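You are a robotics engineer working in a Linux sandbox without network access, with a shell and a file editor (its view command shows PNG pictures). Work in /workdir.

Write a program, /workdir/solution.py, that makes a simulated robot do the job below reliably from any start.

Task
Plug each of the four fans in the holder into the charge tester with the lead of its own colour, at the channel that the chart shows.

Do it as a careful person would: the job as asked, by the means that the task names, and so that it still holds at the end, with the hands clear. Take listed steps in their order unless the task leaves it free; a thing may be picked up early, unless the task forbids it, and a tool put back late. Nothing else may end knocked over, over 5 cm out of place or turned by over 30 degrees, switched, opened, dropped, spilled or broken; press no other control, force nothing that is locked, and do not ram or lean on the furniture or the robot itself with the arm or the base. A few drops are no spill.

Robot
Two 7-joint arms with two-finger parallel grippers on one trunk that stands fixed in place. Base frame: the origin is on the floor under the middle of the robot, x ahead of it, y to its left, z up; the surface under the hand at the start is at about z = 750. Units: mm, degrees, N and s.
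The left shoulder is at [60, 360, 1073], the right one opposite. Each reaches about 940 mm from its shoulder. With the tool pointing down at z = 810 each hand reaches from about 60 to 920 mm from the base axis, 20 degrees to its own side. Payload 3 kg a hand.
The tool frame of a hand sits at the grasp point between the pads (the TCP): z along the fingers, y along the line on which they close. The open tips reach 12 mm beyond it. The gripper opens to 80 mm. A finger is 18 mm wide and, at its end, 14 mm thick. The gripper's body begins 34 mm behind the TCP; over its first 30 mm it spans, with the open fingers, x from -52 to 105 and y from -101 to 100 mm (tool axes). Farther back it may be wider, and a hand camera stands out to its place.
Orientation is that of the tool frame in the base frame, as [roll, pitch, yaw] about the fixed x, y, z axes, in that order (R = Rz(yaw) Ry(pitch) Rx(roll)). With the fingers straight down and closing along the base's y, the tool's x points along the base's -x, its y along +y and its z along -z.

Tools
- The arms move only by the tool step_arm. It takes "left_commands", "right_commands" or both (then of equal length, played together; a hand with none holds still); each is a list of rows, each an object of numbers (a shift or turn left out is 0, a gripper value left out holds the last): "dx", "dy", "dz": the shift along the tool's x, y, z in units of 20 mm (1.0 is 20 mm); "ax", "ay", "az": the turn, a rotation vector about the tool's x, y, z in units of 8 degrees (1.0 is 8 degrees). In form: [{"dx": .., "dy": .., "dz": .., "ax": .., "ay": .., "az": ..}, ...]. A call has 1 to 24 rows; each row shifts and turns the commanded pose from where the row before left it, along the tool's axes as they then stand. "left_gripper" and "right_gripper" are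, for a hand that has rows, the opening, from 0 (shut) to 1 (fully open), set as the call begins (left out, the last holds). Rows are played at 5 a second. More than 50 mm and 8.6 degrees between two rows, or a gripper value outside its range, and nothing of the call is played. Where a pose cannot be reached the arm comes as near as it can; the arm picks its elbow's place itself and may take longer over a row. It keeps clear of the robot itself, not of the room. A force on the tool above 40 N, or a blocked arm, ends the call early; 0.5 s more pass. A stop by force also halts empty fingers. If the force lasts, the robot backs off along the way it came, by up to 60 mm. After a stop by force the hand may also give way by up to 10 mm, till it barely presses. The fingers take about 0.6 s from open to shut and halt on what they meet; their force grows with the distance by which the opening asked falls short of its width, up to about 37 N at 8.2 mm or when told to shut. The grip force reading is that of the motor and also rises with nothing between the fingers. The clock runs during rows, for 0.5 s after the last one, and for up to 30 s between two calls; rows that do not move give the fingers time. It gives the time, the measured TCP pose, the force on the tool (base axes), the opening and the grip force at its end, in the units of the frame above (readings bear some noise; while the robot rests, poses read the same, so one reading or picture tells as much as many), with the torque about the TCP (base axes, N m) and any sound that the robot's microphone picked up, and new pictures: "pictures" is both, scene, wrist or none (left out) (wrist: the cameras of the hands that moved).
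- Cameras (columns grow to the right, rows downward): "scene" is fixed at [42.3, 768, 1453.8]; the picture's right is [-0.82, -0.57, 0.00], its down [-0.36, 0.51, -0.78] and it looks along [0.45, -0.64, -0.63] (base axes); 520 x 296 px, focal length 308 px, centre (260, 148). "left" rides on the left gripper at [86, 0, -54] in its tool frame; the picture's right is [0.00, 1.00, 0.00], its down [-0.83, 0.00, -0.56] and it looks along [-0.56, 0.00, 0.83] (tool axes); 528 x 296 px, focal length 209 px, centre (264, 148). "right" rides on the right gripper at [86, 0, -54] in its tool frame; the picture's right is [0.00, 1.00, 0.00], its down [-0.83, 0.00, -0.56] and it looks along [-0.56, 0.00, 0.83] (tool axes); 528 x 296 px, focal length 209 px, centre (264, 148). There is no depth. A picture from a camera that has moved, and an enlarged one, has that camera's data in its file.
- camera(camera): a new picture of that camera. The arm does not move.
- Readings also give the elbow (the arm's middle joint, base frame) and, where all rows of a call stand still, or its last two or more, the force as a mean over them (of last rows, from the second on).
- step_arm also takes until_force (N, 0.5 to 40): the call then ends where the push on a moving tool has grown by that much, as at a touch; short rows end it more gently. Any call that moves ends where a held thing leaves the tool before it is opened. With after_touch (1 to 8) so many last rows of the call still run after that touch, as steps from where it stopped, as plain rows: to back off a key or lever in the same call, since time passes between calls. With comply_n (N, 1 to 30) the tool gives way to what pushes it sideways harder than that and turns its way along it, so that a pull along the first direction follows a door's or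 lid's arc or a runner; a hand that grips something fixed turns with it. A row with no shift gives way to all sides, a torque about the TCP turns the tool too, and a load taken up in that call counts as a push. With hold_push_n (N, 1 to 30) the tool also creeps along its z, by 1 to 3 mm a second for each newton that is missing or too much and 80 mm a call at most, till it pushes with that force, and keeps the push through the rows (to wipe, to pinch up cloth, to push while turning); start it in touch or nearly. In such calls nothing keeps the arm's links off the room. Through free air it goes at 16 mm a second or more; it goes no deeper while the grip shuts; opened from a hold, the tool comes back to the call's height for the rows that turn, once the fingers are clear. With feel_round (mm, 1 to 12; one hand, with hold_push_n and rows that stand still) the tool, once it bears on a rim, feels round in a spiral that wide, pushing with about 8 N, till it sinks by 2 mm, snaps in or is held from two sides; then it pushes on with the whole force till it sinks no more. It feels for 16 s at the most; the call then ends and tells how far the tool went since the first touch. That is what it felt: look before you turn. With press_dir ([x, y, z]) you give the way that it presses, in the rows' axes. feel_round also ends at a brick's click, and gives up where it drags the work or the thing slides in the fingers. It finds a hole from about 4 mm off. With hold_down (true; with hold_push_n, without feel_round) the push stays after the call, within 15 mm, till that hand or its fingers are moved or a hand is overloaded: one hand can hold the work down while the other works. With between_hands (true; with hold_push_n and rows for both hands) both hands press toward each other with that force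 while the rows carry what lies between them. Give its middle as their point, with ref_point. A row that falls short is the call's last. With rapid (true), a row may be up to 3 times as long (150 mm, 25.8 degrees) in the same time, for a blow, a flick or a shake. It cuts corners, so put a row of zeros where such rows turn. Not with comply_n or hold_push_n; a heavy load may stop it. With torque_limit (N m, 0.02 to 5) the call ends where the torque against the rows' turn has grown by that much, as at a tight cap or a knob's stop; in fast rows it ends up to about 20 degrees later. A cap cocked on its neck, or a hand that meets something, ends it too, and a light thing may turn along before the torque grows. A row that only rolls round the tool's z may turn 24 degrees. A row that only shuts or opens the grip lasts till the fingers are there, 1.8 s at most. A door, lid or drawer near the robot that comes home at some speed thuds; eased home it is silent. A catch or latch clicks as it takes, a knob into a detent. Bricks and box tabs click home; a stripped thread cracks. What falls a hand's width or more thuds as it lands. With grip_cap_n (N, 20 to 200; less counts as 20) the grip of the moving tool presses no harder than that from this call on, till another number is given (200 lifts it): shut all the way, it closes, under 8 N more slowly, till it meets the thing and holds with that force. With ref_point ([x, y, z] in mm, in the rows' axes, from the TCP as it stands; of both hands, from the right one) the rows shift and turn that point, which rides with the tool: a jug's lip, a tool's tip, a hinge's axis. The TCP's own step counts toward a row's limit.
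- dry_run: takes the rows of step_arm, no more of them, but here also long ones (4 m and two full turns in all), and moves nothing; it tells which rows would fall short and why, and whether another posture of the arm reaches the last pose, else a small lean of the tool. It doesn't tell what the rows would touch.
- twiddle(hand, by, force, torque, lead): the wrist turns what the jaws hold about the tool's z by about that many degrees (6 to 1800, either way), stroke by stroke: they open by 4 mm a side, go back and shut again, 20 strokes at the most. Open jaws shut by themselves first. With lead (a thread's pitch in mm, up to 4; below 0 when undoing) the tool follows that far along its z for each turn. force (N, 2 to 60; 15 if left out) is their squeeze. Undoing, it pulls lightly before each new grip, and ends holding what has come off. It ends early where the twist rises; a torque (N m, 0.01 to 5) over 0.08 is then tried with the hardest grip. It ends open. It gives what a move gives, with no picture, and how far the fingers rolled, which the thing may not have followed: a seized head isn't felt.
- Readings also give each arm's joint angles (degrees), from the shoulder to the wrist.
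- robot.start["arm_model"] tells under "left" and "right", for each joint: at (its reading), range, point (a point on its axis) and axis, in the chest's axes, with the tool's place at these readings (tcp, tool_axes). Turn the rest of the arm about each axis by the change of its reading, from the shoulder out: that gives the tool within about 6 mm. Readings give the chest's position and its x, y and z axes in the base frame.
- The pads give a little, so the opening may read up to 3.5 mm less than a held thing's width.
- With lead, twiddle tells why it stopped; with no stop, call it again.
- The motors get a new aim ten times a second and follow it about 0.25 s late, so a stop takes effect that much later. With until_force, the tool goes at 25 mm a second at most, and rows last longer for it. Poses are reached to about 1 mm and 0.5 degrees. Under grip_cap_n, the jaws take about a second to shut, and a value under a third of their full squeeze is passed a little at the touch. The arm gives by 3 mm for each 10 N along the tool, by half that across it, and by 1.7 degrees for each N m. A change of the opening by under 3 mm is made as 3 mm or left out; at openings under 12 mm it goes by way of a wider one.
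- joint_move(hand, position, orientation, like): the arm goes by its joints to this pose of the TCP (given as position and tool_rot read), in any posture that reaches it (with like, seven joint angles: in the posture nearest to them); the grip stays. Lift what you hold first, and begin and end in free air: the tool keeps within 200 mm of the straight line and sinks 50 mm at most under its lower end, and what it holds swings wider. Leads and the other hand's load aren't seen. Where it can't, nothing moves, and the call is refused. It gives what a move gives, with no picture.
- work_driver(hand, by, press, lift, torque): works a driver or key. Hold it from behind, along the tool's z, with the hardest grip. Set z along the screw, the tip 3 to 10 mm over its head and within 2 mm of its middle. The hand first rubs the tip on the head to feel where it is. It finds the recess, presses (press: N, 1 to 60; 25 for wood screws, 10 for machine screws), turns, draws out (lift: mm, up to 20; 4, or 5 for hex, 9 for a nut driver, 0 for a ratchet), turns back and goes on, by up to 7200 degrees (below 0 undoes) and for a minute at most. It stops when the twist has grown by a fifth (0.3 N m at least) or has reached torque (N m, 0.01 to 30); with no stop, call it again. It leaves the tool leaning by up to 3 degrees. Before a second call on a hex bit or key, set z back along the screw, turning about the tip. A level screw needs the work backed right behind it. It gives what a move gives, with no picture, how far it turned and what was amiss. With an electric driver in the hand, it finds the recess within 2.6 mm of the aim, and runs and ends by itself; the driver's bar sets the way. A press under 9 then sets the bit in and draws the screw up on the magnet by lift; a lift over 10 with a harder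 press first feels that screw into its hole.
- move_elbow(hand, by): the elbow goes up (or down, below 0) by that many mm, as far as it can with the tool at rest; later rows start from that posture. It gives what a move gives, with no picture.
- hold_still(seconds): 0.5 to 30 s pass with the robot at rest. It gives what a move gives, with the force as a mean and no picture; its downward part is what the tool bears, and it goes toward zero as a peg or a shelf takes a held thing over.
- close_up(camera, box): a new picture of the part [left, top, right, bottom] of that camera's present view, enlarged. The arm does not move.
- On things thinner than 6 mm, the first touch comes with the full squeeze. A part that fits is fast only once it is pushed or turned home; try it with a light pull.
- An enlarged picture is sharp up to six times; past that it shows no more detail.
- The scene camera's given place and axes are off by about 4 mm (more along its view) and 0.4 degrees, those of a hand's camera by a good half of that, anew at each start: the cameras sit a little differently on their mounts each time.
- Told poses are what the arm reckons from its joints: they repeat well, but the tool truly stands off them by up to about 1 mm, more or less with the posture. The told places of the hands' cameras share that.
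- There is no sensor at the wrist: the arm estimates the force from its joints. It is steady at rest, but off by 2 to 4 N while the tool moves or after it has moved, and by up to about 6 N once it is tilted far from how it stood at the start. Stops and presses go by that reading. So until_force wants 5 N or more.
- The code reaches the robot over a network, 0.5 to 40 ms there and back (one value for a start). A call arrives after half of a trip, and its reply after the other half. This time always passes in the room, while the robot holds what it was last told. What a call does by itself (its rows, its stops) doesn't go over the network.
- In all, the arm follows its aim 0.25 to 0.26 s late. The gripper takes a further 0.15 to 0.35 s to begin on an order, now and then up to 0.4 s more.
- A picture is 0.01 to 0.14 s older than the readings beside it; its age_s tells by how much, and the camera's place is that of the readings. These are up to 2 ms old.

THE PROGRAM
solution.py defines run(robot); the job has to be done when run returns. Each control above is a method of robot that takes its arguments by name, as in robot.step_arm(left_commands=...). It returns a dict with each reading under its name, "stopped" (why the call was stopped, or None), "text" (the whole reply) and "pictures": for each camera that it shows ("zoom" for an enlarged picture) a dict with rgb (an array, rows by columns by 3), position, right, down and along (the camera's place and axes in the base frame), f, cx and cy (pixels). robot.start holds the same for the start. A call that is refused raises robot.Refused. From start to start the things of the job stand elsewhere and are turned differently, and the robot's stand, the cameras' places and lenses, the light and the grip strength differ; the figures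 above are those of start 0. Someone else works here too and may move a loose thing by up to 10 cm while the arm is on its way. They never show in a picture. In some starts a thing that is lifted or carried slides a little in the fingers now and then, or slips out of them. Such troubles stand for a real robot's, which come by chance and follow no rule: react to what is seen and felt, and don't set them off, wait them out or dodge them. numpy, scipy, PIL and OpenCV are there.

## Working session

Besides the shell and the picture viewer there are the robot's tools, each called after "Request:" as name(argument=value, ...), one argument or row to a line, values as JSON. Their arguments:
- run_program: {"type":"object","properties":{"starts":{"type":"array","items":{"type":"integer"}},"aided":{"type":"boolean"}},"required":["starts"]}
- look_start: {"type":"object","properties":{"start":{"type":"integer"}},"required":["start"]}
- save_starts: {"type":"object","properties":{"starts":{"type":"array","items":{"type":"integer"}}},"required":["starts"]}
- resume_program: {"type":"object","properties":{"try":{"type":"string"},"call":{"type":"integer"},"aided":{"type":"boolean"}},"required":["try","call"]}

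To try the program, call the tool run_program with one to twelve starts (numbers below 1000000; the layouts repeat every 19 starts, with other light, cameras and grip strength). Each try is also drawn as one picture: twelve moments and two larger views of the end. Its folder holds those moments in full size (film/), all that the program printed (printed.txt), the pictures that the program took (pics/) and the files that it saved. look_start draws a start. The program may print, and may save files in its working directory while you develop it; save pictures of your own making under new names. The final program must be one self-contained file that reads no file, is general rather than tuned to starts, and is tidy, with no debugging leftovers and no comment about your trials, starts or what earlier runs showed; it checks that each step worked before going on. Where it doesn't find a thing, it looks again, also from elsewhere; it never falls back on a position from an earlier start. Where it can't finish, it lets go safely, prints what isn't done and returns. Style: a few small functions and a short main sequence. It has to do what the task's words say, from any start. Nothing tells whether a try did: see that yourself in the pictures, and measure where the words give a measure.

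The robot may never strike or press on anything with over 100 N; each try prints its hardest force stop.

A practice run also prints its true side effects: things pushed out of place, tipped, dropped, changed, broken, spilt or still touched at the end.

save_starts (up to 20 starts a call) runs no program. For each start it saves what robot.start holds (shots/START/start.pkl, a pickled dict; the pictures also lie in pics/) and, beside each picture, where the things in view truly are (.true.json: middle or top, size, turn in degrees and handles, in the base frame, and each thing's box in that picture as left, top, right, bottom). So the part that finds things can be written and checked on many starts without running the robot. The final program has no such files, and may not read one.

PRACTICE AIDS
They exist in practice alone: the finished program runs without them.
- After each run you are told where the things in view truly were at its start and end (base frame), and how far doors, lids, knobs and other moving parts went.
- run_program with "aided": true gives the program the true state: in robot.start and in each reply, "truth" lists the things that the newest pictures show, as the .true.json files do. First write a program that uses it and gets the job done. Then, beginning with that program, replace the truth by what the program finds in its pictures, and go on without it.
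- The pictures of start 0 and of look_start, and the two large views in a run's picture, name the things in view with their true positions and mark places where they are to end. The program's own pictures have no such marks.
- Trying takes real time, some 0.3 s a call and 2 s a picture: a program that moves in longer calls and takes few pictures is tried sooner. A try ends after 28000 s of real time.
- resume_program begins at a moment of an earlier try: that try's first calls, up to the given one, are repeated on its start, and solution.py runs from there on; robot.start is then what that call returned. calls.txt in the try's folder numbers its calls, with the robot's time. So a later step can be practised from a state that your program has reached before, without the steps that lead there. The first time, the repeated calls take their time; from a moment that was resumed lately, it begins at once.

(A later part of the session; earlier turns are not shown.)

View /workdir/runs/062_start3045/film.png

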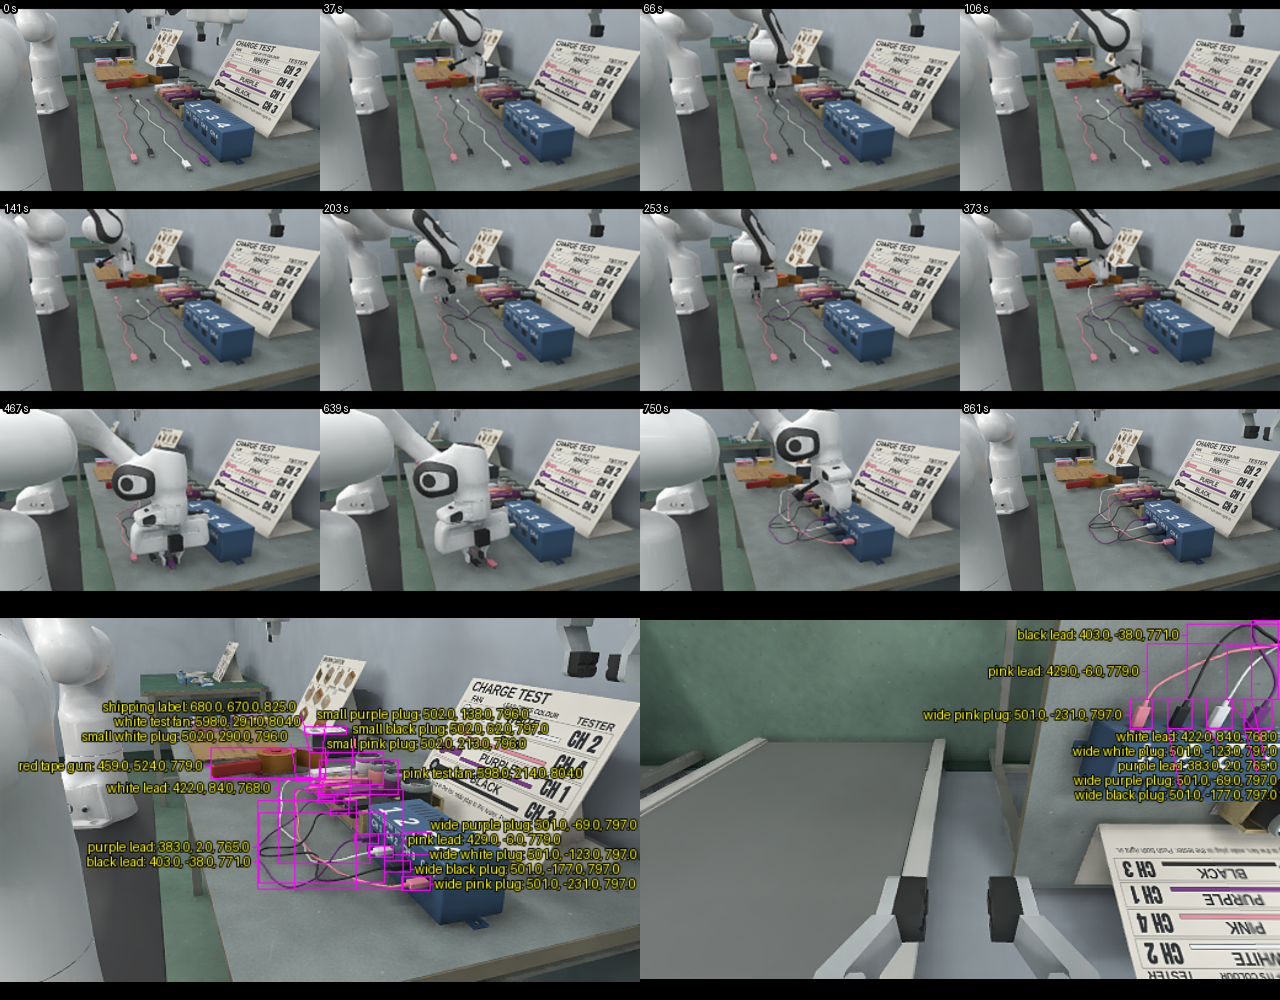

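Request:
run_program(
  starts=[3052,3053,3054,3055,3056,3057,3058,3059,3069,3080],
)

```text
start 3052: the program ran to its end; ended at 1121 s after 560 calls; force stops 0; side effects: none; picture: runs/063_start3052/film.png
truly, at the start (base frame, mm): white lead middle [469.0, 156.0, 752.0]; small white plug middle [504.0, 416.0, 754.0], turned -9.0 degrees; wide white plug middle [427.0, -105.0, 754.0], turned 176.0 degrees; pink lead middle [366.0, 33.0, 752.0]; wide pink plug middle [409.0, -230.0, 754.0], turned -171.0 degrees; purple lead middle [448.0, 28.0, 752.0]; small purple plug middle [435.0, 291.0, 754.0], turned 3.0 degrees; wide purple plug middle [469.0, -238.0, 754.0], turned -176.0 degrees; black lead middle [403.0, 139.0, 752.0]; small black plug middle [428.0, 401.0, 754.0], turned -5.0 degrees; wide black plug middle [348.0, -120.0, 754.0], turned 160.0 degrees; white test fan middle [598.0, 340.0, 804.0], turned -180.0 degrees; pink test fan middle [598.0, 264.0, 804.0], turned -180.0 degrees; purple test fan middle [598.0, 188.0, 804.0], turned -180.0 degrees; black test fan middle [598.0, 112.0, 804.0], turned -180.0 degrees; wiring chart middle [810.0, 21.0, 883.0], turned -91.0 degrees
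truly, at the end (base frame, mm): white lead middle [425.0, 134.0, 768.0]; small white plug middle [502.0, 340.0, 796.0], turned -90.0 degrees; wide white plug middle [500.0, -73.0, 797.0], turned -90.0 degrees; pink lead middle [432.0, 43.0, 776.0]; small pink plug middle [502.0, 264.0, 796.0], turned -90.0 degrees; wide pink plug middle [501.0, -181.0, 797.0], turned -90.0 degrees; purple lead middle [396.0, 35.0, 767.0]; small purple plug middle [502.0, 187.0, 796.0], turned -90.0 degrees; wide purple plug middle [500.0, -19.0, 797.0], turned -90.0 degrees; black lead middle [436.0, -10.0, 773.0]; small black plug middle [502.0, 112.0, 796.0], turned -90.0 degrees; wide black plug middle [500.0, -127.0, 797.0], turned -90.0 degrees; red tape gun middle [459.0, 574.0, 779.0], turned 10.0 degrees; white test fan middle [598.0, 341.0, 804.0], turned -180.0 degrees; pink test fan middle [598.0, 264.0, 804.0], turned -180.0 degrees; shipping label middle [680.0, 720.0, 825.0], turned -90.0 degrees
A plug slipped out of the left hand.

start 3053: the program ran to its end; ended at 1277 s after 643 calls; force stops 1, the hardest at 40 N; side effects: none; picture: runs/063_start3053/film.png
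truly, at the start (base frame, mm): white lead middle [461.0, 52.0, 752.0]; small white plug middle [466.0, 315.0, 754.0], turned 1.0 degrees; wide white plug middle [455.0, -214.0, 754.0], turned 179.0 degrees; pink lead middle [359.0, -36.0, 752.0]; wide pink plug middle [348.0, -303.0, 754.0], turned 178.0 degrees; purple lead middle [517.0, 68.0, 753.0]; small purple plug middle [531.0, 330.0, 754.0], turned -4.0 degrees; wide purple plug middle [482.0, -195.0, 755.0], turned 164.0 degrees; black lead middle [468.0, -14.0, 752.0]; wide black plug middle [532.0, -269.0, 754.0], turned -169.0 degrees; pink test fan middle [648.0, 214.0, 804.0], turned -180.0 degrees; purple test fan middle [648.0, 138.0, 804.0], turned -180.0 degrees; white test fan middle [648.0, 290.0, 804.0], turned -180.0 degrees; black test fan middle [648.0, 62.0, 804.0], turned -180.0 degrees; red tape gun middle [509.0, 524.0, 779.0], turned 10.0 degrees; wiring chart middle [869.0, 10.0, 883.0], turned -90.0 degrees
truly, at the end (base frame, mm): white lead middle [472.0, 82.0, 767.0]; small white plug middle [552.0, 290.0, 796.0], turned -90.0 degrees; wide white plug middle [550.0, -123.0, 796.0], turned -90.0 degrees; pink lead middle [485.0, -6.0, 786.0]; small pink plug middle [552.0, 214.0, 796.0], turned -90.0 degrees; wide pink plug middle [551.0, -231.0, 797.0], turned -90.0 degrees; purple lead middle [424.0, 40.0, 768.0]; small purple plug middle [552.0, 138.0, 796.0], turned -90.0 degrees; wide purple plug middle [550.0, -69.0, 797.0], turned -90.0 degrees; black lead middle [424.0, -49.0, 766.0]; small black plug middle [552.0, 62.0, 796.0], turned -90.0 degrees; wide black plug middle [551.0, -177.0, 797.0], turned -90.0 degrees; red tape gun middle [509.0, 524.0, 779.0],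 turned 10.0 degrees; white test fan middle [648.0, 290.0, 804.0], turned -180.0 degrees; shipping label middle [730.0, 670.0, 825.0], turned -90.0 degrees; pink test fan middle [648.0, 215.0, 804.0], turned -180.0 degrees
A plug slipped out of the right hand.

start 3054: the program ran to its end; ended at 1021 s after 535 calls; force stops 2, the hardest at 40 N; side effects: none; picture: runs/063_start3054/film.png
truly, at the start (base frame, mm): white lead middle [431.0, 223.0, 752.0]; small white plug middle [448.0, 487.0, 754.0], turned -14.0 degrees; wide white plug middle [417.0, -44.0, 754.0], turned 176.0 degrees; pink lead middle [291.0, 108.0, 752.0]; wide pink plug middle [279.0, -160.0, 754.0], turned 178.0 degrees; purple lead middle [464.0, 161.0, 752.0]; small purple plug middle [456.0, 422.0, 754.0], turned 5.0 degrees; wide purple plug middle [466.0, -106.0, 754.0], turned -179.0 degrees; black lead middle [417.0, 261.0, 753.0]; small black plug middle [485.0, 514.0, 754.0], turned -13.0 degrees; wide black plug middle [364.0, 0.0, 754.0], turned 166.0 degrees; white test fan middle [598.0, 440.0, 804.0], turned -180.0 degrees; pink test fan middle [598.0, 364.0, 804.0], turned -180.0 degrees; purple test fan middle [598.0, 288.0, 804.0], turned -180.0 degrees; black test fan middle [598.0, 212.0, 804.0], turned -180.0 degrees; wiring chart middle [819.0, 160.0, 883.0], turned -90.0 degrees
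truly, at the end (base frame, mm): white lead middle [425.0, 231.0, 767.0]; small white plug middle [502.0, 440.0, 796.0], turned -90.0 degrees; wide white plug middle [501.0, 27.0, 797.0], turned -90.0 degrees; pink lead middle [432.0, 142.0, 790.0]; small pink plug middle [502.0, 364.0, 796.0], turned -90.0 degrees; wide pink plug middle [501.0, -81.0, 797.0], turned -90.0 degrees; purple lead middle [372.0, 200.0, 768.0]; small purple plug middle [502.0, 288.0, 796.0], turned -90.0 degrees; wide purple plug middle [501.0, 81.0, 797.0], turned -90.0 degrees; black lead middle [426.0, 113.0, 770.0]; small black plug middle [502.0, 212.0, 796.0], turned -90.0 degrees; wide black plug middle [500.0, -27.0, 797.0], turned 90.0 degrees; white test fan middle [598.0, 440.0, 804.0], turned 180.0 degrees; pink test fan middle [598.0, 364.0, 804.0], turned -180.0 degrees; red tape gun middle [459.0, 674.0, 779.0], turned 10.0 degrees; purple test fan middle [598.0, 288.0, 804.0], turned 180.0 degrees

start 3055: the program ran to its end; ended at 789 s after 414 calls; force stops 0; side effects: none; picture: runs/063_start3055/film.png
truly, at the start (base frame, mm): white lead middle [411.0, 132.0, 752.0]; small white plug middle [406.0, 396.0, 754.0], turned 1.0 degrees; wide white plug middle [415.0, -135.0, 754.0], turned -179.0 degrees; pink lead middle [296.0, 111.0, 752.0]; wide pink plug middle [269.0, -155.0, 754.0], turned 174.0 degrees; purple lead middle [472.0, 23.0, 752.0]; small purple plug middle [459.0, 286.0, 754.0], turned 3.0 degrees; wide purple plug middle [486.0, -245.0, 754.0], turned -177.0 degrees; black lead middle [354.0, 54.0, 752.0]; wide black plug middle [320.0, -212.0, 754.0], turned 173.0 degrees; white test fan middle [598.0, 340.0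, 804.0], turned -180.0 degrees; pink test fan middle [598.0, 264.0, 804.0], turned -180.0 degrees; purple test fan middle [598.0, 188.0, 804.0], turned -180.0 degrees; black test fan middle [598.0, 112.0, 804.0], turned -180.0 degrees; red tape gun middle [459.0, 574.0, 779.0], turned 10.0 degrees; wiring chart middle [814.0, 84.0, 883.0], turned -89.0 degrees
truly, at the end (base frame, mm): white lead middle [422.0, 134.0, 768.0]; small white plug middle [502.0, 341.0, 796.0], turned -90.0 degrees; wide white plug middle [501.0, -73.0, 797.0], turned -90.0 degrees; pink lead middle [430.0, 42.0, 783.0]; small pink plug middle [502.0, 264.0, 796.0], turned -90.0 degrees; wide pink plug middle [501.0, -181.0, 796.0], turned -90.0 degrees; purple lead middle [374.0, 64.0, 766.0]; small purple plug middle [502.0, 188.0, 796.0], turned -90.0 degrees; wide purple plug middle [501.0, -19.0, 797.0], turned -90.0 degrees; black lead middle [399.0, -13.0, 773.0]; small black plug middle [502.0, 112.0, 796.0], turned -90.0 degrees; wide black plug middle [501.0, -127.0, 797.0], turned -90.0 degrees; red tape gun middle [459.0, 574.0, 779.0], turned 10.0 degrees; white test fan middle [598.0, 340.0, 804.0], turned 180.0 degrees; pink test fan middle [598.0, 264.0, 804.0], turned -180.0 degrees; shipping label middle [680.0, 720.0, 825.0], turned -90.0 degrees

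start 3056: the program ran to its end; ended at 932 s after 496 calls; force stops 0; side effects: none; picture: runs/063_start3056/film.png
truly, at the start (base frame, mm): white lead middle [402.0, -31.0, 753.0]; wide white plug middle [368.0, -296.0, 754.0], turned 174.0 degrees; pink lead middle [310.0, 50.0, 752.0]; wide pink plug middle [287.0, -217.0, 754.0], turned 175.0 degrees; purple lead middle [423.0, 31.0, 754.0]; wide purple plug middle [433.0, -233.0, 754.0], turned -179.0 degrees; black lead middle [399.0, 80.0, 752.0]; wide black plug middle [359.0, -182.0, 754.0], turned 165.0 degrees; pink test fan middle [598.0, 214.0, 804.0], turned -180.0 degrees; purple test fan middle [598.0, 138.0, 804.0], turned -180.0 degrees; white test fan middle [598.0, 290.0, 804.0], turned -180.0 degrees; black test fan middle [598.0, 62.0, 804.0], turned -180.0 degrees; wiring chart middle [818.0, -66.0, 883.0], turned -91.0 degrees
truly, at the end (base frame, mm): white lead middle [421.0, 85.0, 769.0]; small white plug middle [502.0, 290.0, 796.0], turned -90.0 degrees; wide white plug middle [501.0, -123.0, 797.0], turned -90.0 degrees; pink lead middle [429.0, -5.0, 778.0]; small pink plug middle [502.0, 214.0, 796.0], turned -90.0 degrees; wide pink plug middle [501.0, -231.0, 797.0], turned -91.0 degrees; purple lead middle [402.0, 50.0, 768.0]; small purple plug middle [502.0, 138.0, 796.0], turned -90.0 degrees; wide purple plug middle [501.0, -69.0, 796.0], turned -90.0 degrees; black lead middle [429.0, -11.0, 770.0]; small black plug middle [502.0, 63.0, 796.0], turned -90.0 degrees; wide black plug middle [501.0, -177.0, 797.0], turned 90.0 degrees; red tape gun middle [459.0, 524.0, 779.0], turned 10.0 degrees; white test fan middle [598.0, 290.0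, 804.0], turned -180.0 degrees; shipping label middle [680.0, 670.0, 825.0], turned -90.0 degrees; pink test fan middle [598.0, 214.0, 804.0], turned -180.0 degrees

start 3057: the program ran to its end; ended at 817 s after 414 calls; force stops 0; side effects: none; picture: runs/063_start3057/film.png
truly, at the start (base frame, mm): white lead middle [431.0, 63.0, 752.0]; small white plug middle [440.0, 327.0, 754.0], turned -2.0 degrees; wide white plug middle [422.0, -204.0, 754.0], turned 178.0 degrees; pink lead middle [315.0, 118.0, 752.0]; wide pink plug middle [330.0, -148.0, 754.0], turned -171.0 degrees; purple lead middle [470.0, 149.0, 752.0]; small purple plug middle [463.0, 413.0, 754.0], turned 2.0 degrees; wide purple plug middle [477.0, -118.0, 754.0], turned -179.0 degrees; black lead middle [334.0, 61.0, 752.0]; wide black plug middle [303.0, -204.0, 754.0], turned 174.0 degrees; white test fan middle [598.0, 390.0, 804.0], turned -180.0 degrees; pink test fan middle [598.0, 314.0, 804.0], turned -180.0 degrees; purple test fan middle [598.0, 238.0, 804.0], turned -180.0 degrees; red tape gun middle [459.0, 624.0, 779.0], turned 10.0 degrees; wiring chart middle [821.0, 119.0, 883.0], turned -89.0 degrees; black test fan middle [598.0, 162.0, 804.0], turned -180.0 degrees
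truly, at the end (base frame, mm): white lead middle [423.0, 184.0, 767.0]; small white plug middle [502.0, 390.0, 796.0], turned -90.0 degrees; wide white plug middle [500.0, -23.0, 797.0], turned -90.0 degrees; pink lead middle [434.0, 91.0, 777.0]; small pink plug middle [502.0, 313.0, 796.0], turned -89.0 degrees; wide pink plug middle [500.0, -131.0, 797.0], turned -91.0 degrees; purple lead middle [371.0, 144.0, 767.0]; small purple plug middle [502.0, 238.0, 796.0], turned -90.0 degrees; wide purple plug middle [500.0, 31.0, 797.0], turned -90.0 degrees; black lead middle [409.0, 10.0, 772.0]; small black plug middle [502.0, 162.0, 796.0], turned -90.0 degrees; wide black plug middle [501.0, -77.0, 797.0], turned -90.0 degrees; white test fan middle [598.0, 390.0, 804.0], turned 180.0 degrees; red tape gun middle [459.0, 624.0, 779.0], turned 10.0 degrees; pink test fan middle [598.0, 314.0, 804.0], turned -180.0 degrees; purple test fan middle [598.0, 238.0, 804.0], turned 180.0 degrees

start 3058: the program ran to its end; ended at 783 s after 412 calls; force stops 1, the hardest at 40 N; side effects: none; picture: runs/063_start3058/film.png
truly, at the start (base frame, mm): white lead middle [368.0, 3.0, 752.0]; wide white plug middle [410.0, -261.0, 754.0], turned -171.0 degrees; pink lead middle [428.0, 22.0, 753.0]; small pink plug middle [385.0, 279.0, 754.0], turned 9.0 degrees; wide pink plug middle [452.0, -242.0, 754.0], turned -176.0 degrees; purple lead middle [509.0, 92.0, 752.0]; small purple plug middle [526.0, 356.0, 754.0], turned -4.0 degrees; wide purple plug middle [491.0, -175.0, 754.0], turned 176.0 degrees; black lead middle [413.0, 71.0, 752.0]; small black plug middle [401.0, 331.0, 754.0], turned 3.0 degrees; wide black plug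 middle [418.0, -192.0, 754.0], turned -179.0 degrees; pink test fan middle [648.0, 264.0, 804.0], turned -180.0 degrees; purple test fan middle [648.0, 188.0, 804.0], turned -180.0 degrees; black test fan middle [648.0, 112.0, 804.0], turned -180.0 degrees; white test fan middle [648.0, 340.0, 804.0], turned -180.0 degrees; wiring chart middle [870.0, 41.0, 883.0], turned -90.0 degrees
truly, at the end (base frame, mm): white lead middle [473.0, 129.0, 768.0]; small white plug middle [552.0, 340.0, 796.0], turned -90.0 degrees; wide white plug middle [551.0, -73.0, 797.0], turned -90.0 degrees; pink lead middle [479.0, 42.0, 777.0]; small pink plug middle [552.0, 263.0, 796.0], turned -89.0 degrees; wide pink plug middle [551.0, -181.0, 797.0], turned -90.0 degrees; purple lead middle [421.0, 103.0, 767.0]; small purple plug middle [552.0, 187.0, 796.0], turned -90.0 degrees; wide purple plug middle [550.0, -19.0, 797.0], turned -90.0 degrees; black lead middle [443.0, 13.0, 769.0]; small black plug middle [552.0, 112.0, 796.0], turned -90.0 degrees; wide black plug middle [551.0, -127.0, 797.0], turned -90.0 degrees; red tape gun middle [509.0, 574.0, 779.0], turned 10.0 degrees; white test fan middle [648.0, 340.0, 804.0], turned -180.0 degrees; pink test fan middle [648.0, 264.0, 804.0], turned -180.0 degrees; shipping label middle [730.0, 720.0, 825.0], turned -90.0 degrees

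start 3059: the program ran to its end; ended at 1845 s after 920 calls; force stops 4, the hardest at 40 N; side effects: none; picture: runs/063_start3059/film.png
truly, at the start (base frame, mm): white lead middle [447.0, 53.0, 753.0]; small white plug middle [405.0, 312.0, 754.0], turned 8.0 degrees; wide white plug middle [495.0, -208.0, 754.0], turned -170.0 degrees; pink lead middle [401.0, 237.0, 753.0]; wide pink plug middle [391.0, -25.0, 755.0], turned 171.0 degrees; purple lead middle [450.0, 110.0, 752.0]; small purple plug middle [459.0, 374.0, 754.0], turned -2.0 degrees; wide purple plug middle [438.0, -157.0, 754.0], turned 178.0 degrees; black lead middle [381.0, 115.0, 752.0]; small black plug middle [373.0, 376.0, 754.0], turned 3.0 degrees; wide black plug middle [384.0, -150.0, 754.0], turned -178.0 degrees; white test fan middle [598.0, 390.0, 804.0], turned -180.0 degrees; pink test fan middle [598.0, 314.0, 804.0], turned -180.0 degrees; purple test fan middle [598.0, 238.0, 804.0], turned -180.0 degrees; red tape gun middle [459.0, 624.0, 779.0], turned 10.0 degrees; black test fan middle [598.0, 162.0, 804.0], turned -180.0 degrees
truly, at the end (base frame, mm): white lead middle [429.0, 187.0, 769.0]; small white plug middle [502.0, 390.0, 796.0], turned -90.0 degrees; wide white plug middle [501.0, -23.0, 797.0], turned -90.0 degrees; pink lead middle [440.0, 95.0, 775.0]; small pink plug middle [502.0, 314.0, 796.0], turned -90.0 degrees; wide pink plug middle [501.0, -131.0, 797.0], turned -90.0 degrees; purple lead middle [391.0, 147.0, 768.0]; small purple plug middle [502.0, 238.0, 796.0], turned -90.0 degrees; wide purple plug middle [500.0, 31.0, 797.0], turned -90.0 degrees; black lead middle [397.0, 62.0, 766.0]; small black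 plug middle [502.0, 162.0, 796.0], turned -90.0 degrees; wide black plug middle [501.0, -77.0, 797.0], turned -90.0 degrees; white test fan middle [598.0, 390.0, 804.0], turned 180.0 degrees; red tape gun middle [459.0, 624.0, 779.0], turned 10.0 degrees; pink test fan middle [598.0, 314.0, 804.0], turned -180.0 degrees; purple test fan middle [598.0, 238.0, 804.0], turned -180.0 degrees

start 3069: the program ran to its end; ended at 848 s after 451 calls; force stops 0; side effects: none; picture: runs/063_start3069/film.png
truly, at the start (base frame, mm): white lead middle [444.0, 71.0, 752.0]; small white plug middle [485.0, 327.0, 754.0], turned -9.0 degrees; wide white plug middle [423.0, -191.0, 754.0], turned 173.0 degrees; pink lead middle [327.0, 4.0, 752.0]; wide pink plug middle [334.0, -263.0, 754.0], turned -178.0 degrees; purple lead middle [446.0, -3.0, 754.0]; small purple plug middle [467.0, 256.0, 754.0], turned -8.0 degrees; wide purple plug middle [445.0, -267.0, 754.0], turned 179.0 degrees; black lead middle [452.0, 56.0, 756.0]; small black plug middle [444.0, 315.0, 754.0], turned -1.0 degrees; wide black plug middle [484.0, -207.0, 754.0], turned -175.0 degrees; purple test fan middle [598.0, 138.0, 804.0], turned -180.0 degrees; pink test fan middle [598.0, 214.0, 804.0], turned -180.0 degrees; black test fan middle [598.0, 62.0, 804.0], turned -180.0 degrees; white test fan middle [598.0, 290.0, 804.0], turned -180.0 degrees; wiring chart middle [810.0, -23.0, 883.0], turned -91.0 degrees
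truly, at the end (base frame, mm): white lead middle [416.0, 84.0, 773.0]; small white plug middle [502.0, 290.0, 796.0], turned -90.0 degrees; wide white plug middle [500.0, -123.0, 797.0], turned -90.0 degrees; pink lead middle [430.0, -4.0, 785.0]; small pink plug middle [502.0, 213.0, 796.0], turned -89.0 degrees; wide pink plug middle [501.0, -231.0, 797.0], turned -90.0 degrees; purple lead middle [413.0, -25.0, 772.0]; small purple plug middle [502.0, 138.0, 797.0], turned -90.0 degrees; wide purple plug middle [501.0, -69.0, 797.0], turned -90.0 degrees; black lead middle [404.0, -15.0, 769.0]; small black plug middle [502.0, 61.0, 797.0], turned -90.0 degrees; wide black plug middle [501.0, -177.0, 797.0], turned -90.0 degrees; red tape gun middle [459.0, 524.0, 779.0], turned 10.0 degrees; white test fan middle [598.0, 290.0, 804.0], turned -180.0 degrees; shipping label middle [680.0, 670.0, 825.0], turned -90.0 degrees; pink test fan middle [598.0, 214.0, 804.0], turned -180.0 degrees

start 3080: the program ran to its end; ended at 853 s after 439 calls; force stops 0; side effects: none; picture: runs/063_start3080/film.png
truly, at the start (base frame, mm): white lead middle [511.0, 38.0, 752.0]; small white plug middle [508.0, 302.0, 754.0], turned 1.0 degrees; wide white plug middle [513.0, -230.0, 754.0], turned -179.0 degrees; pink lead middle [452.0, 118.0, 752.0]; small pink plug middle [500.0, 378.0, 754.0], turned -10.0 degrees; wide pink plug middle [403.0, -145.0, 754.0], turned 170.0 degrees; purple lead middle [558.0, 102.0, 752.0]; small purple plug middle [563.0, 366.0, 754.0], turned -1.0 degrees; wide purple plug middle [551.0, -165.0, 754.0], turned 179.0 degrees; black lead middle [451.0, 90.0, 753.0]; wide black plug middle [481.0,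 -174.0, 754.0], turned -174.0 degrees; white test fan middle [698.0, 340.0, 804.0], turned -180.0 degrees; pink test fan middle [698.0, 264.0, 804.0], turned -180.0 degrees; purple test fan middle [698.0, 188.0, 804.0], turned -180.0 degrees; red tape gun middle [559.0, 574.0, 779.0], turned 10.0 degrees; black test fan middle [698.0, 112.0, 804.0], turned -180.0 degrees
truly, at the end (base frame, mm): white lead middle [527.0, 133.0, 770.0]; small white plug middle [602.0, 340.0, 796.0], turned -90.0 degrees; wide white plug middle [600.0, -73.0, 797.0], turned -90.0 degrees; pink lead middle [535.0, 43.0, 776.0]; small pink plug middle [602.0, 264.0, 796.0], turned -90.0 degrees; wide pink plug middle [601.0, -181.0, 797.0], turned -90.0 degrees; purple lead middle [470.0, 90.0, 768.0]; small purple plug middle [602.0, 188.0, 796.0], turned -90.0 degrees; wide purple plug middle [600.0, -19.0, 797.0], turned -90.0 degrees; black lead middle [505.0, -30.0, 773.0]; small black plug middle [602.0, 112.0, 796.0], turned -90.0 degrees; wide black plug middle [601.0, -127.0, 797.0], turned -90.0 degrees; red tape gun middle [559.0, 574.0, 779.0], turned 10.0 degrees; white test fan middle [698.0, 340.0, 804.0], turned -180.0 degrees; pink test fan middle [698.0, 264.0, 804.0], turned -180.0 degrees
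```

View /workdir/runs/063_start3056/film.png

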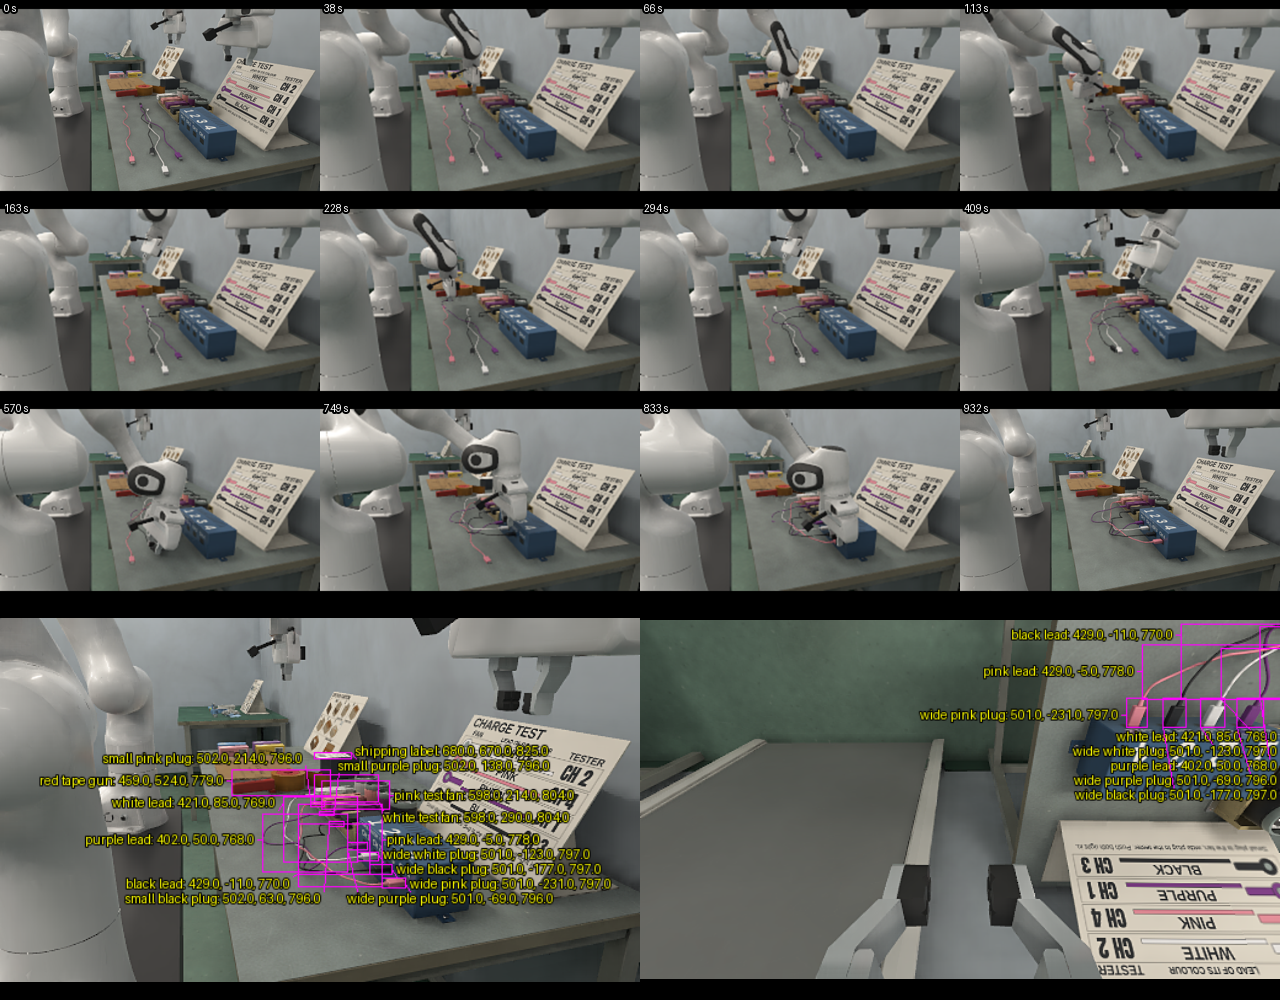

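View /workdir/runs/063_start3059/film.png

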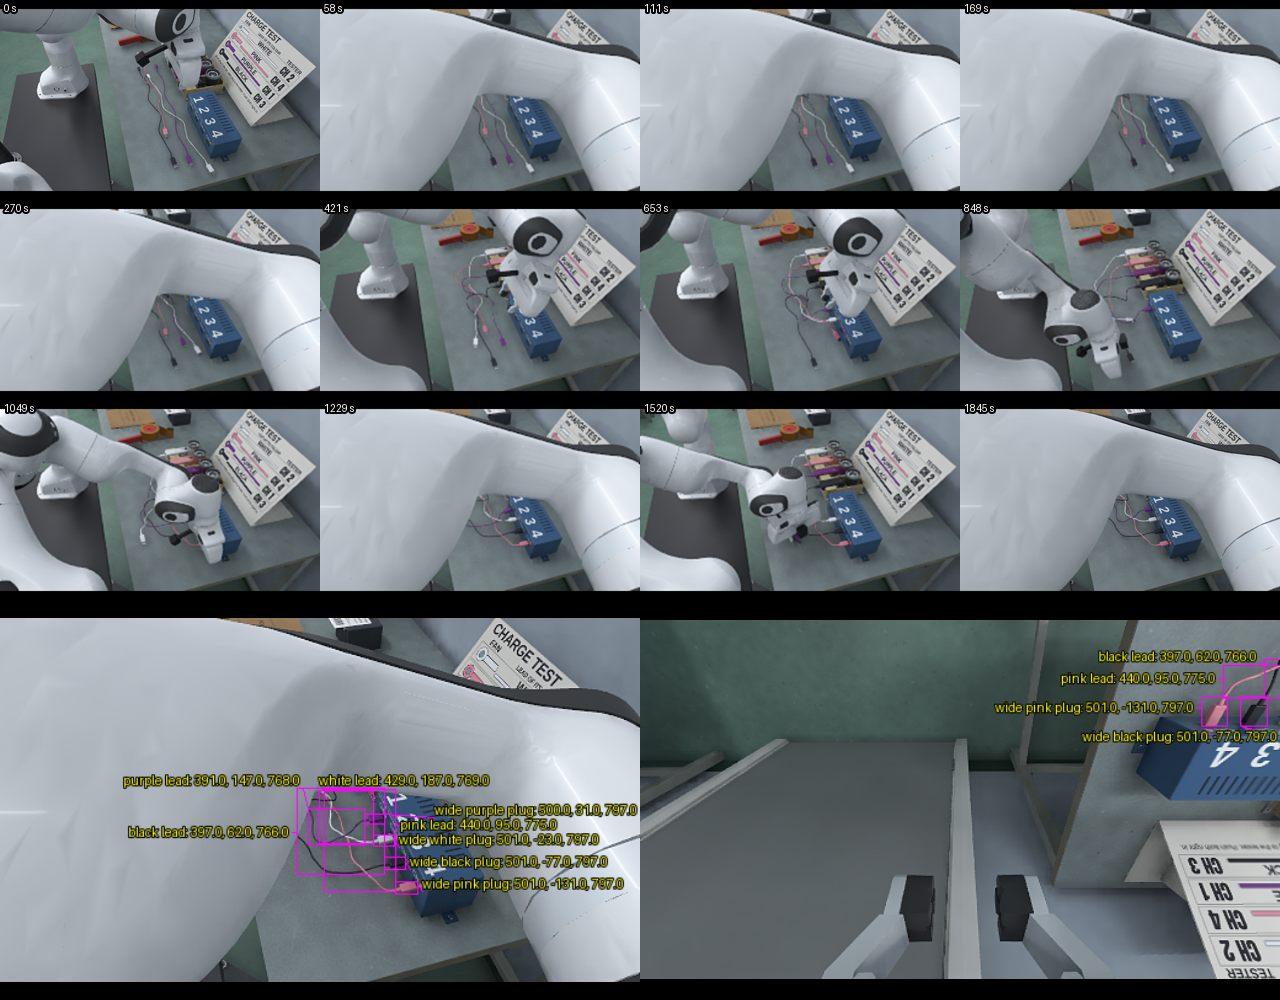

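```bash
cd /workdir && cat mos.py; for r in runs/062_start* runs/063_start*; do echo "$r: $(cat $r/printed.txt | tr '\n' ' ')"; done; ls runs/063_start3059/pics | grep png | tr '\n' ' '; grep -n joint_move runs/063_start3059/calls.txt | cut -d: -f2 | awk '{printf "%s@%d ", $1, $2}'
```

```text
import sys,cv2,numpy as np
d=sys.argv[1];cols=int(sys.argv[2]);ims=[]
for n in sys.argv[3:]:
    import glob
    f=glob.glob(f'{d}/pics/{int(n):03d}_*.png')[0];im=cv2.imread(f);im=cv2.resize(im,(528,296));im=np.ascontiguousarray(im[::-1,::-1])
    cv2.putText(im,n,(5,20),0,0.7,(0,255,255),2);ims.append(im)
while len(ims)%cols: ims.append(ims[0]*0)
cv2.imwrite('tmp/s.png',np.vstack([np.hstack(ims[i:i+cols]) for i in range(0,len(ims),cols)]))
runs/062_start3041: 
runs/062_start3042: 
runs/062_start3043: 
runs/062_start3044: 
runs/062_start3045: A plug slipped out of the left hand. 
runs/062_start3046: 
runs/062_start3047: 
runs/062_start3048: 
runs/062_start3049: 
runs/062_start3051: 
runs/063_start3052: A plug slipped out of the left hand. 
runs/063_start3053: A plug slipped out of the right hand. 
runs/063_start3054: 
runs/063_start3055: 
runs/063_start3056: 
runs/063_start3057: 
runs/063_start3058: 
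runs/063_start3059: 
runs/063_start3069: 
runs/063_start3080: 
000_left.png 000_right.png 000_scene.png 002_zoom.png 005_zoom.png 008_right.png 011_zoom.png 013_zoom.png 015_zoom.png 019_zoom.png 021_zoom.png 023_zoom.png 027_left.png 030_zoom.png 032_zoom.png 035_zoom.png 039_zoom.png 041_zoom.png 047_left.png 048_zoom.png 052_zoom.png 085_left.png 086_zoom.png 090_zoom.png 112_left.png 113_zoom.png 117_zoom.png 144_left.png 145_zoom.png 149_zoom.png 169_left.png 170_zoom.png 173_zoom.png 203_left.png 204_zoom.png 207_zoom.png 233_right.png 234_zoom.png 237_zoom.png 257_right.png 258_zoom.png 261_zoom.png 280_right.png 281_zoom.png 288_zoom.png 313_right.png 314_zoom.png 317_zoom.png 340_right.png 341_zoom.png 344_zoom.png 368_right.png 369_zoom.png 384_right.png 385_zoom.png 452_right.png 453_zoom.png 469_right.png 470_zoom.png 473_zoom.png 493_right.png 494_zoom.png 497_zoom.png 533_right.png 534_zoom.png 537_zoom.png 561_right.png 562_zoom.png 565_zoom.png 589_right.png 590_zoom.png 593_zoom.png 612_right.png 613_zoom.png 616_zoom.png 710_right.png 711_zoom.png 786_right.png 787_zoom.png 790_zoom.png 814_right.png 815_zoom.png 818_zoom.png 847_right.png 848_zoom.png 851_zoom.png 898_right.png 899_zoom.png 902_zoom.png 5@7 8@12 21@25 24@31 37@43 66@111 89@160 115@220 137@257 167@321 194@376 195@380 216@421 238@463 268@524 295@574 320@626 335@653 351@687 352@692 367@722 368@726 398@785 399@786 400@790 417@824 439@862 477@952 505@1008 532@1058 554@1093 586@1166 587@1170 616@1229 617@1232 647@1292 648@1293 649@1297 666@1333 689@1380 690@1383 720@1443 721@1444 722@1448 749@1499 782@1561 831@1663 857@1716 858@1720 888@1780 889@1784 919@1844 
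```

```bash
cd /workdir && python3 mos.py runs/063_start3059 3 341 369 385 453 470 494 534 590 711 787 848 899
```

```text
(no output)
```

View /workdir/tmp/s.png

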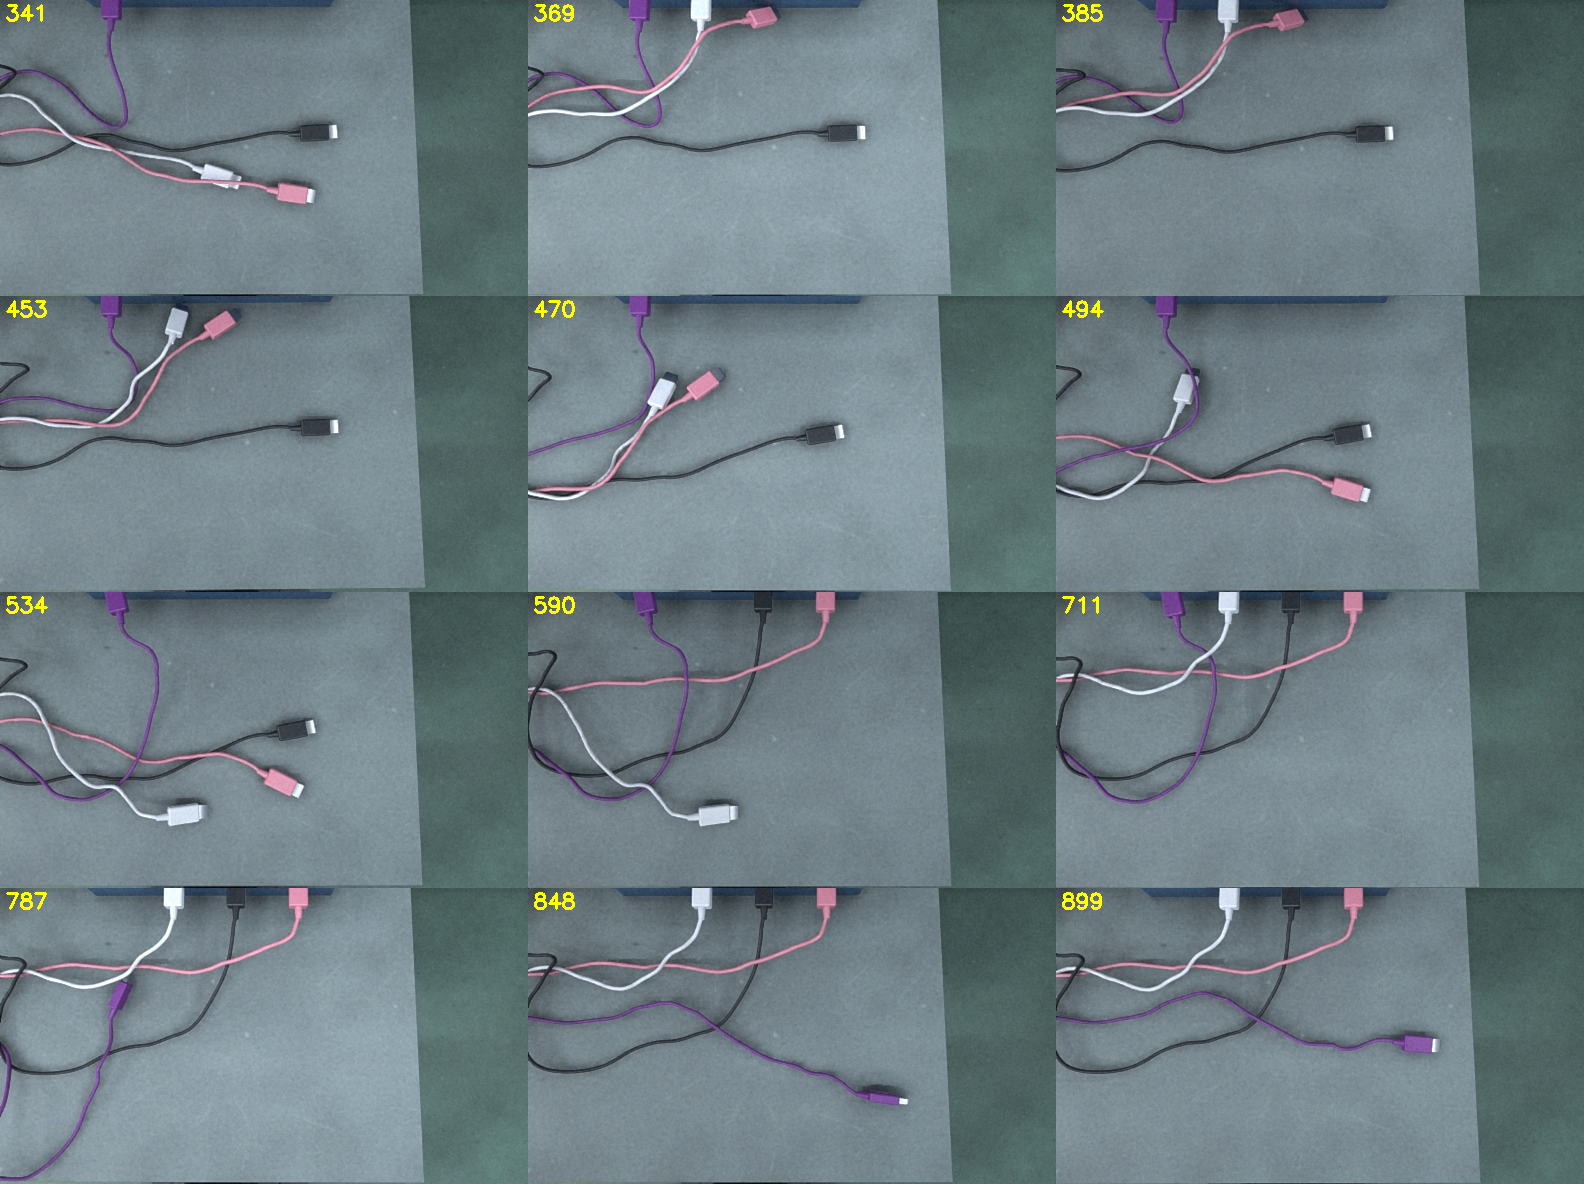

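```bash
cd /workdir && cmp main_v13.py solution.py && cmp runs/063_start3080/solution.py solution.py && cmp runs/062_start3041/solution.py solution.py && echo "final = tested" && python3 -c "import solution" && grep -nE "open\(|pickle|truth|imwrite|TODO" solution.py; awk 'length>120' solution.py | wc -l
```

```text
final = tested
0
```

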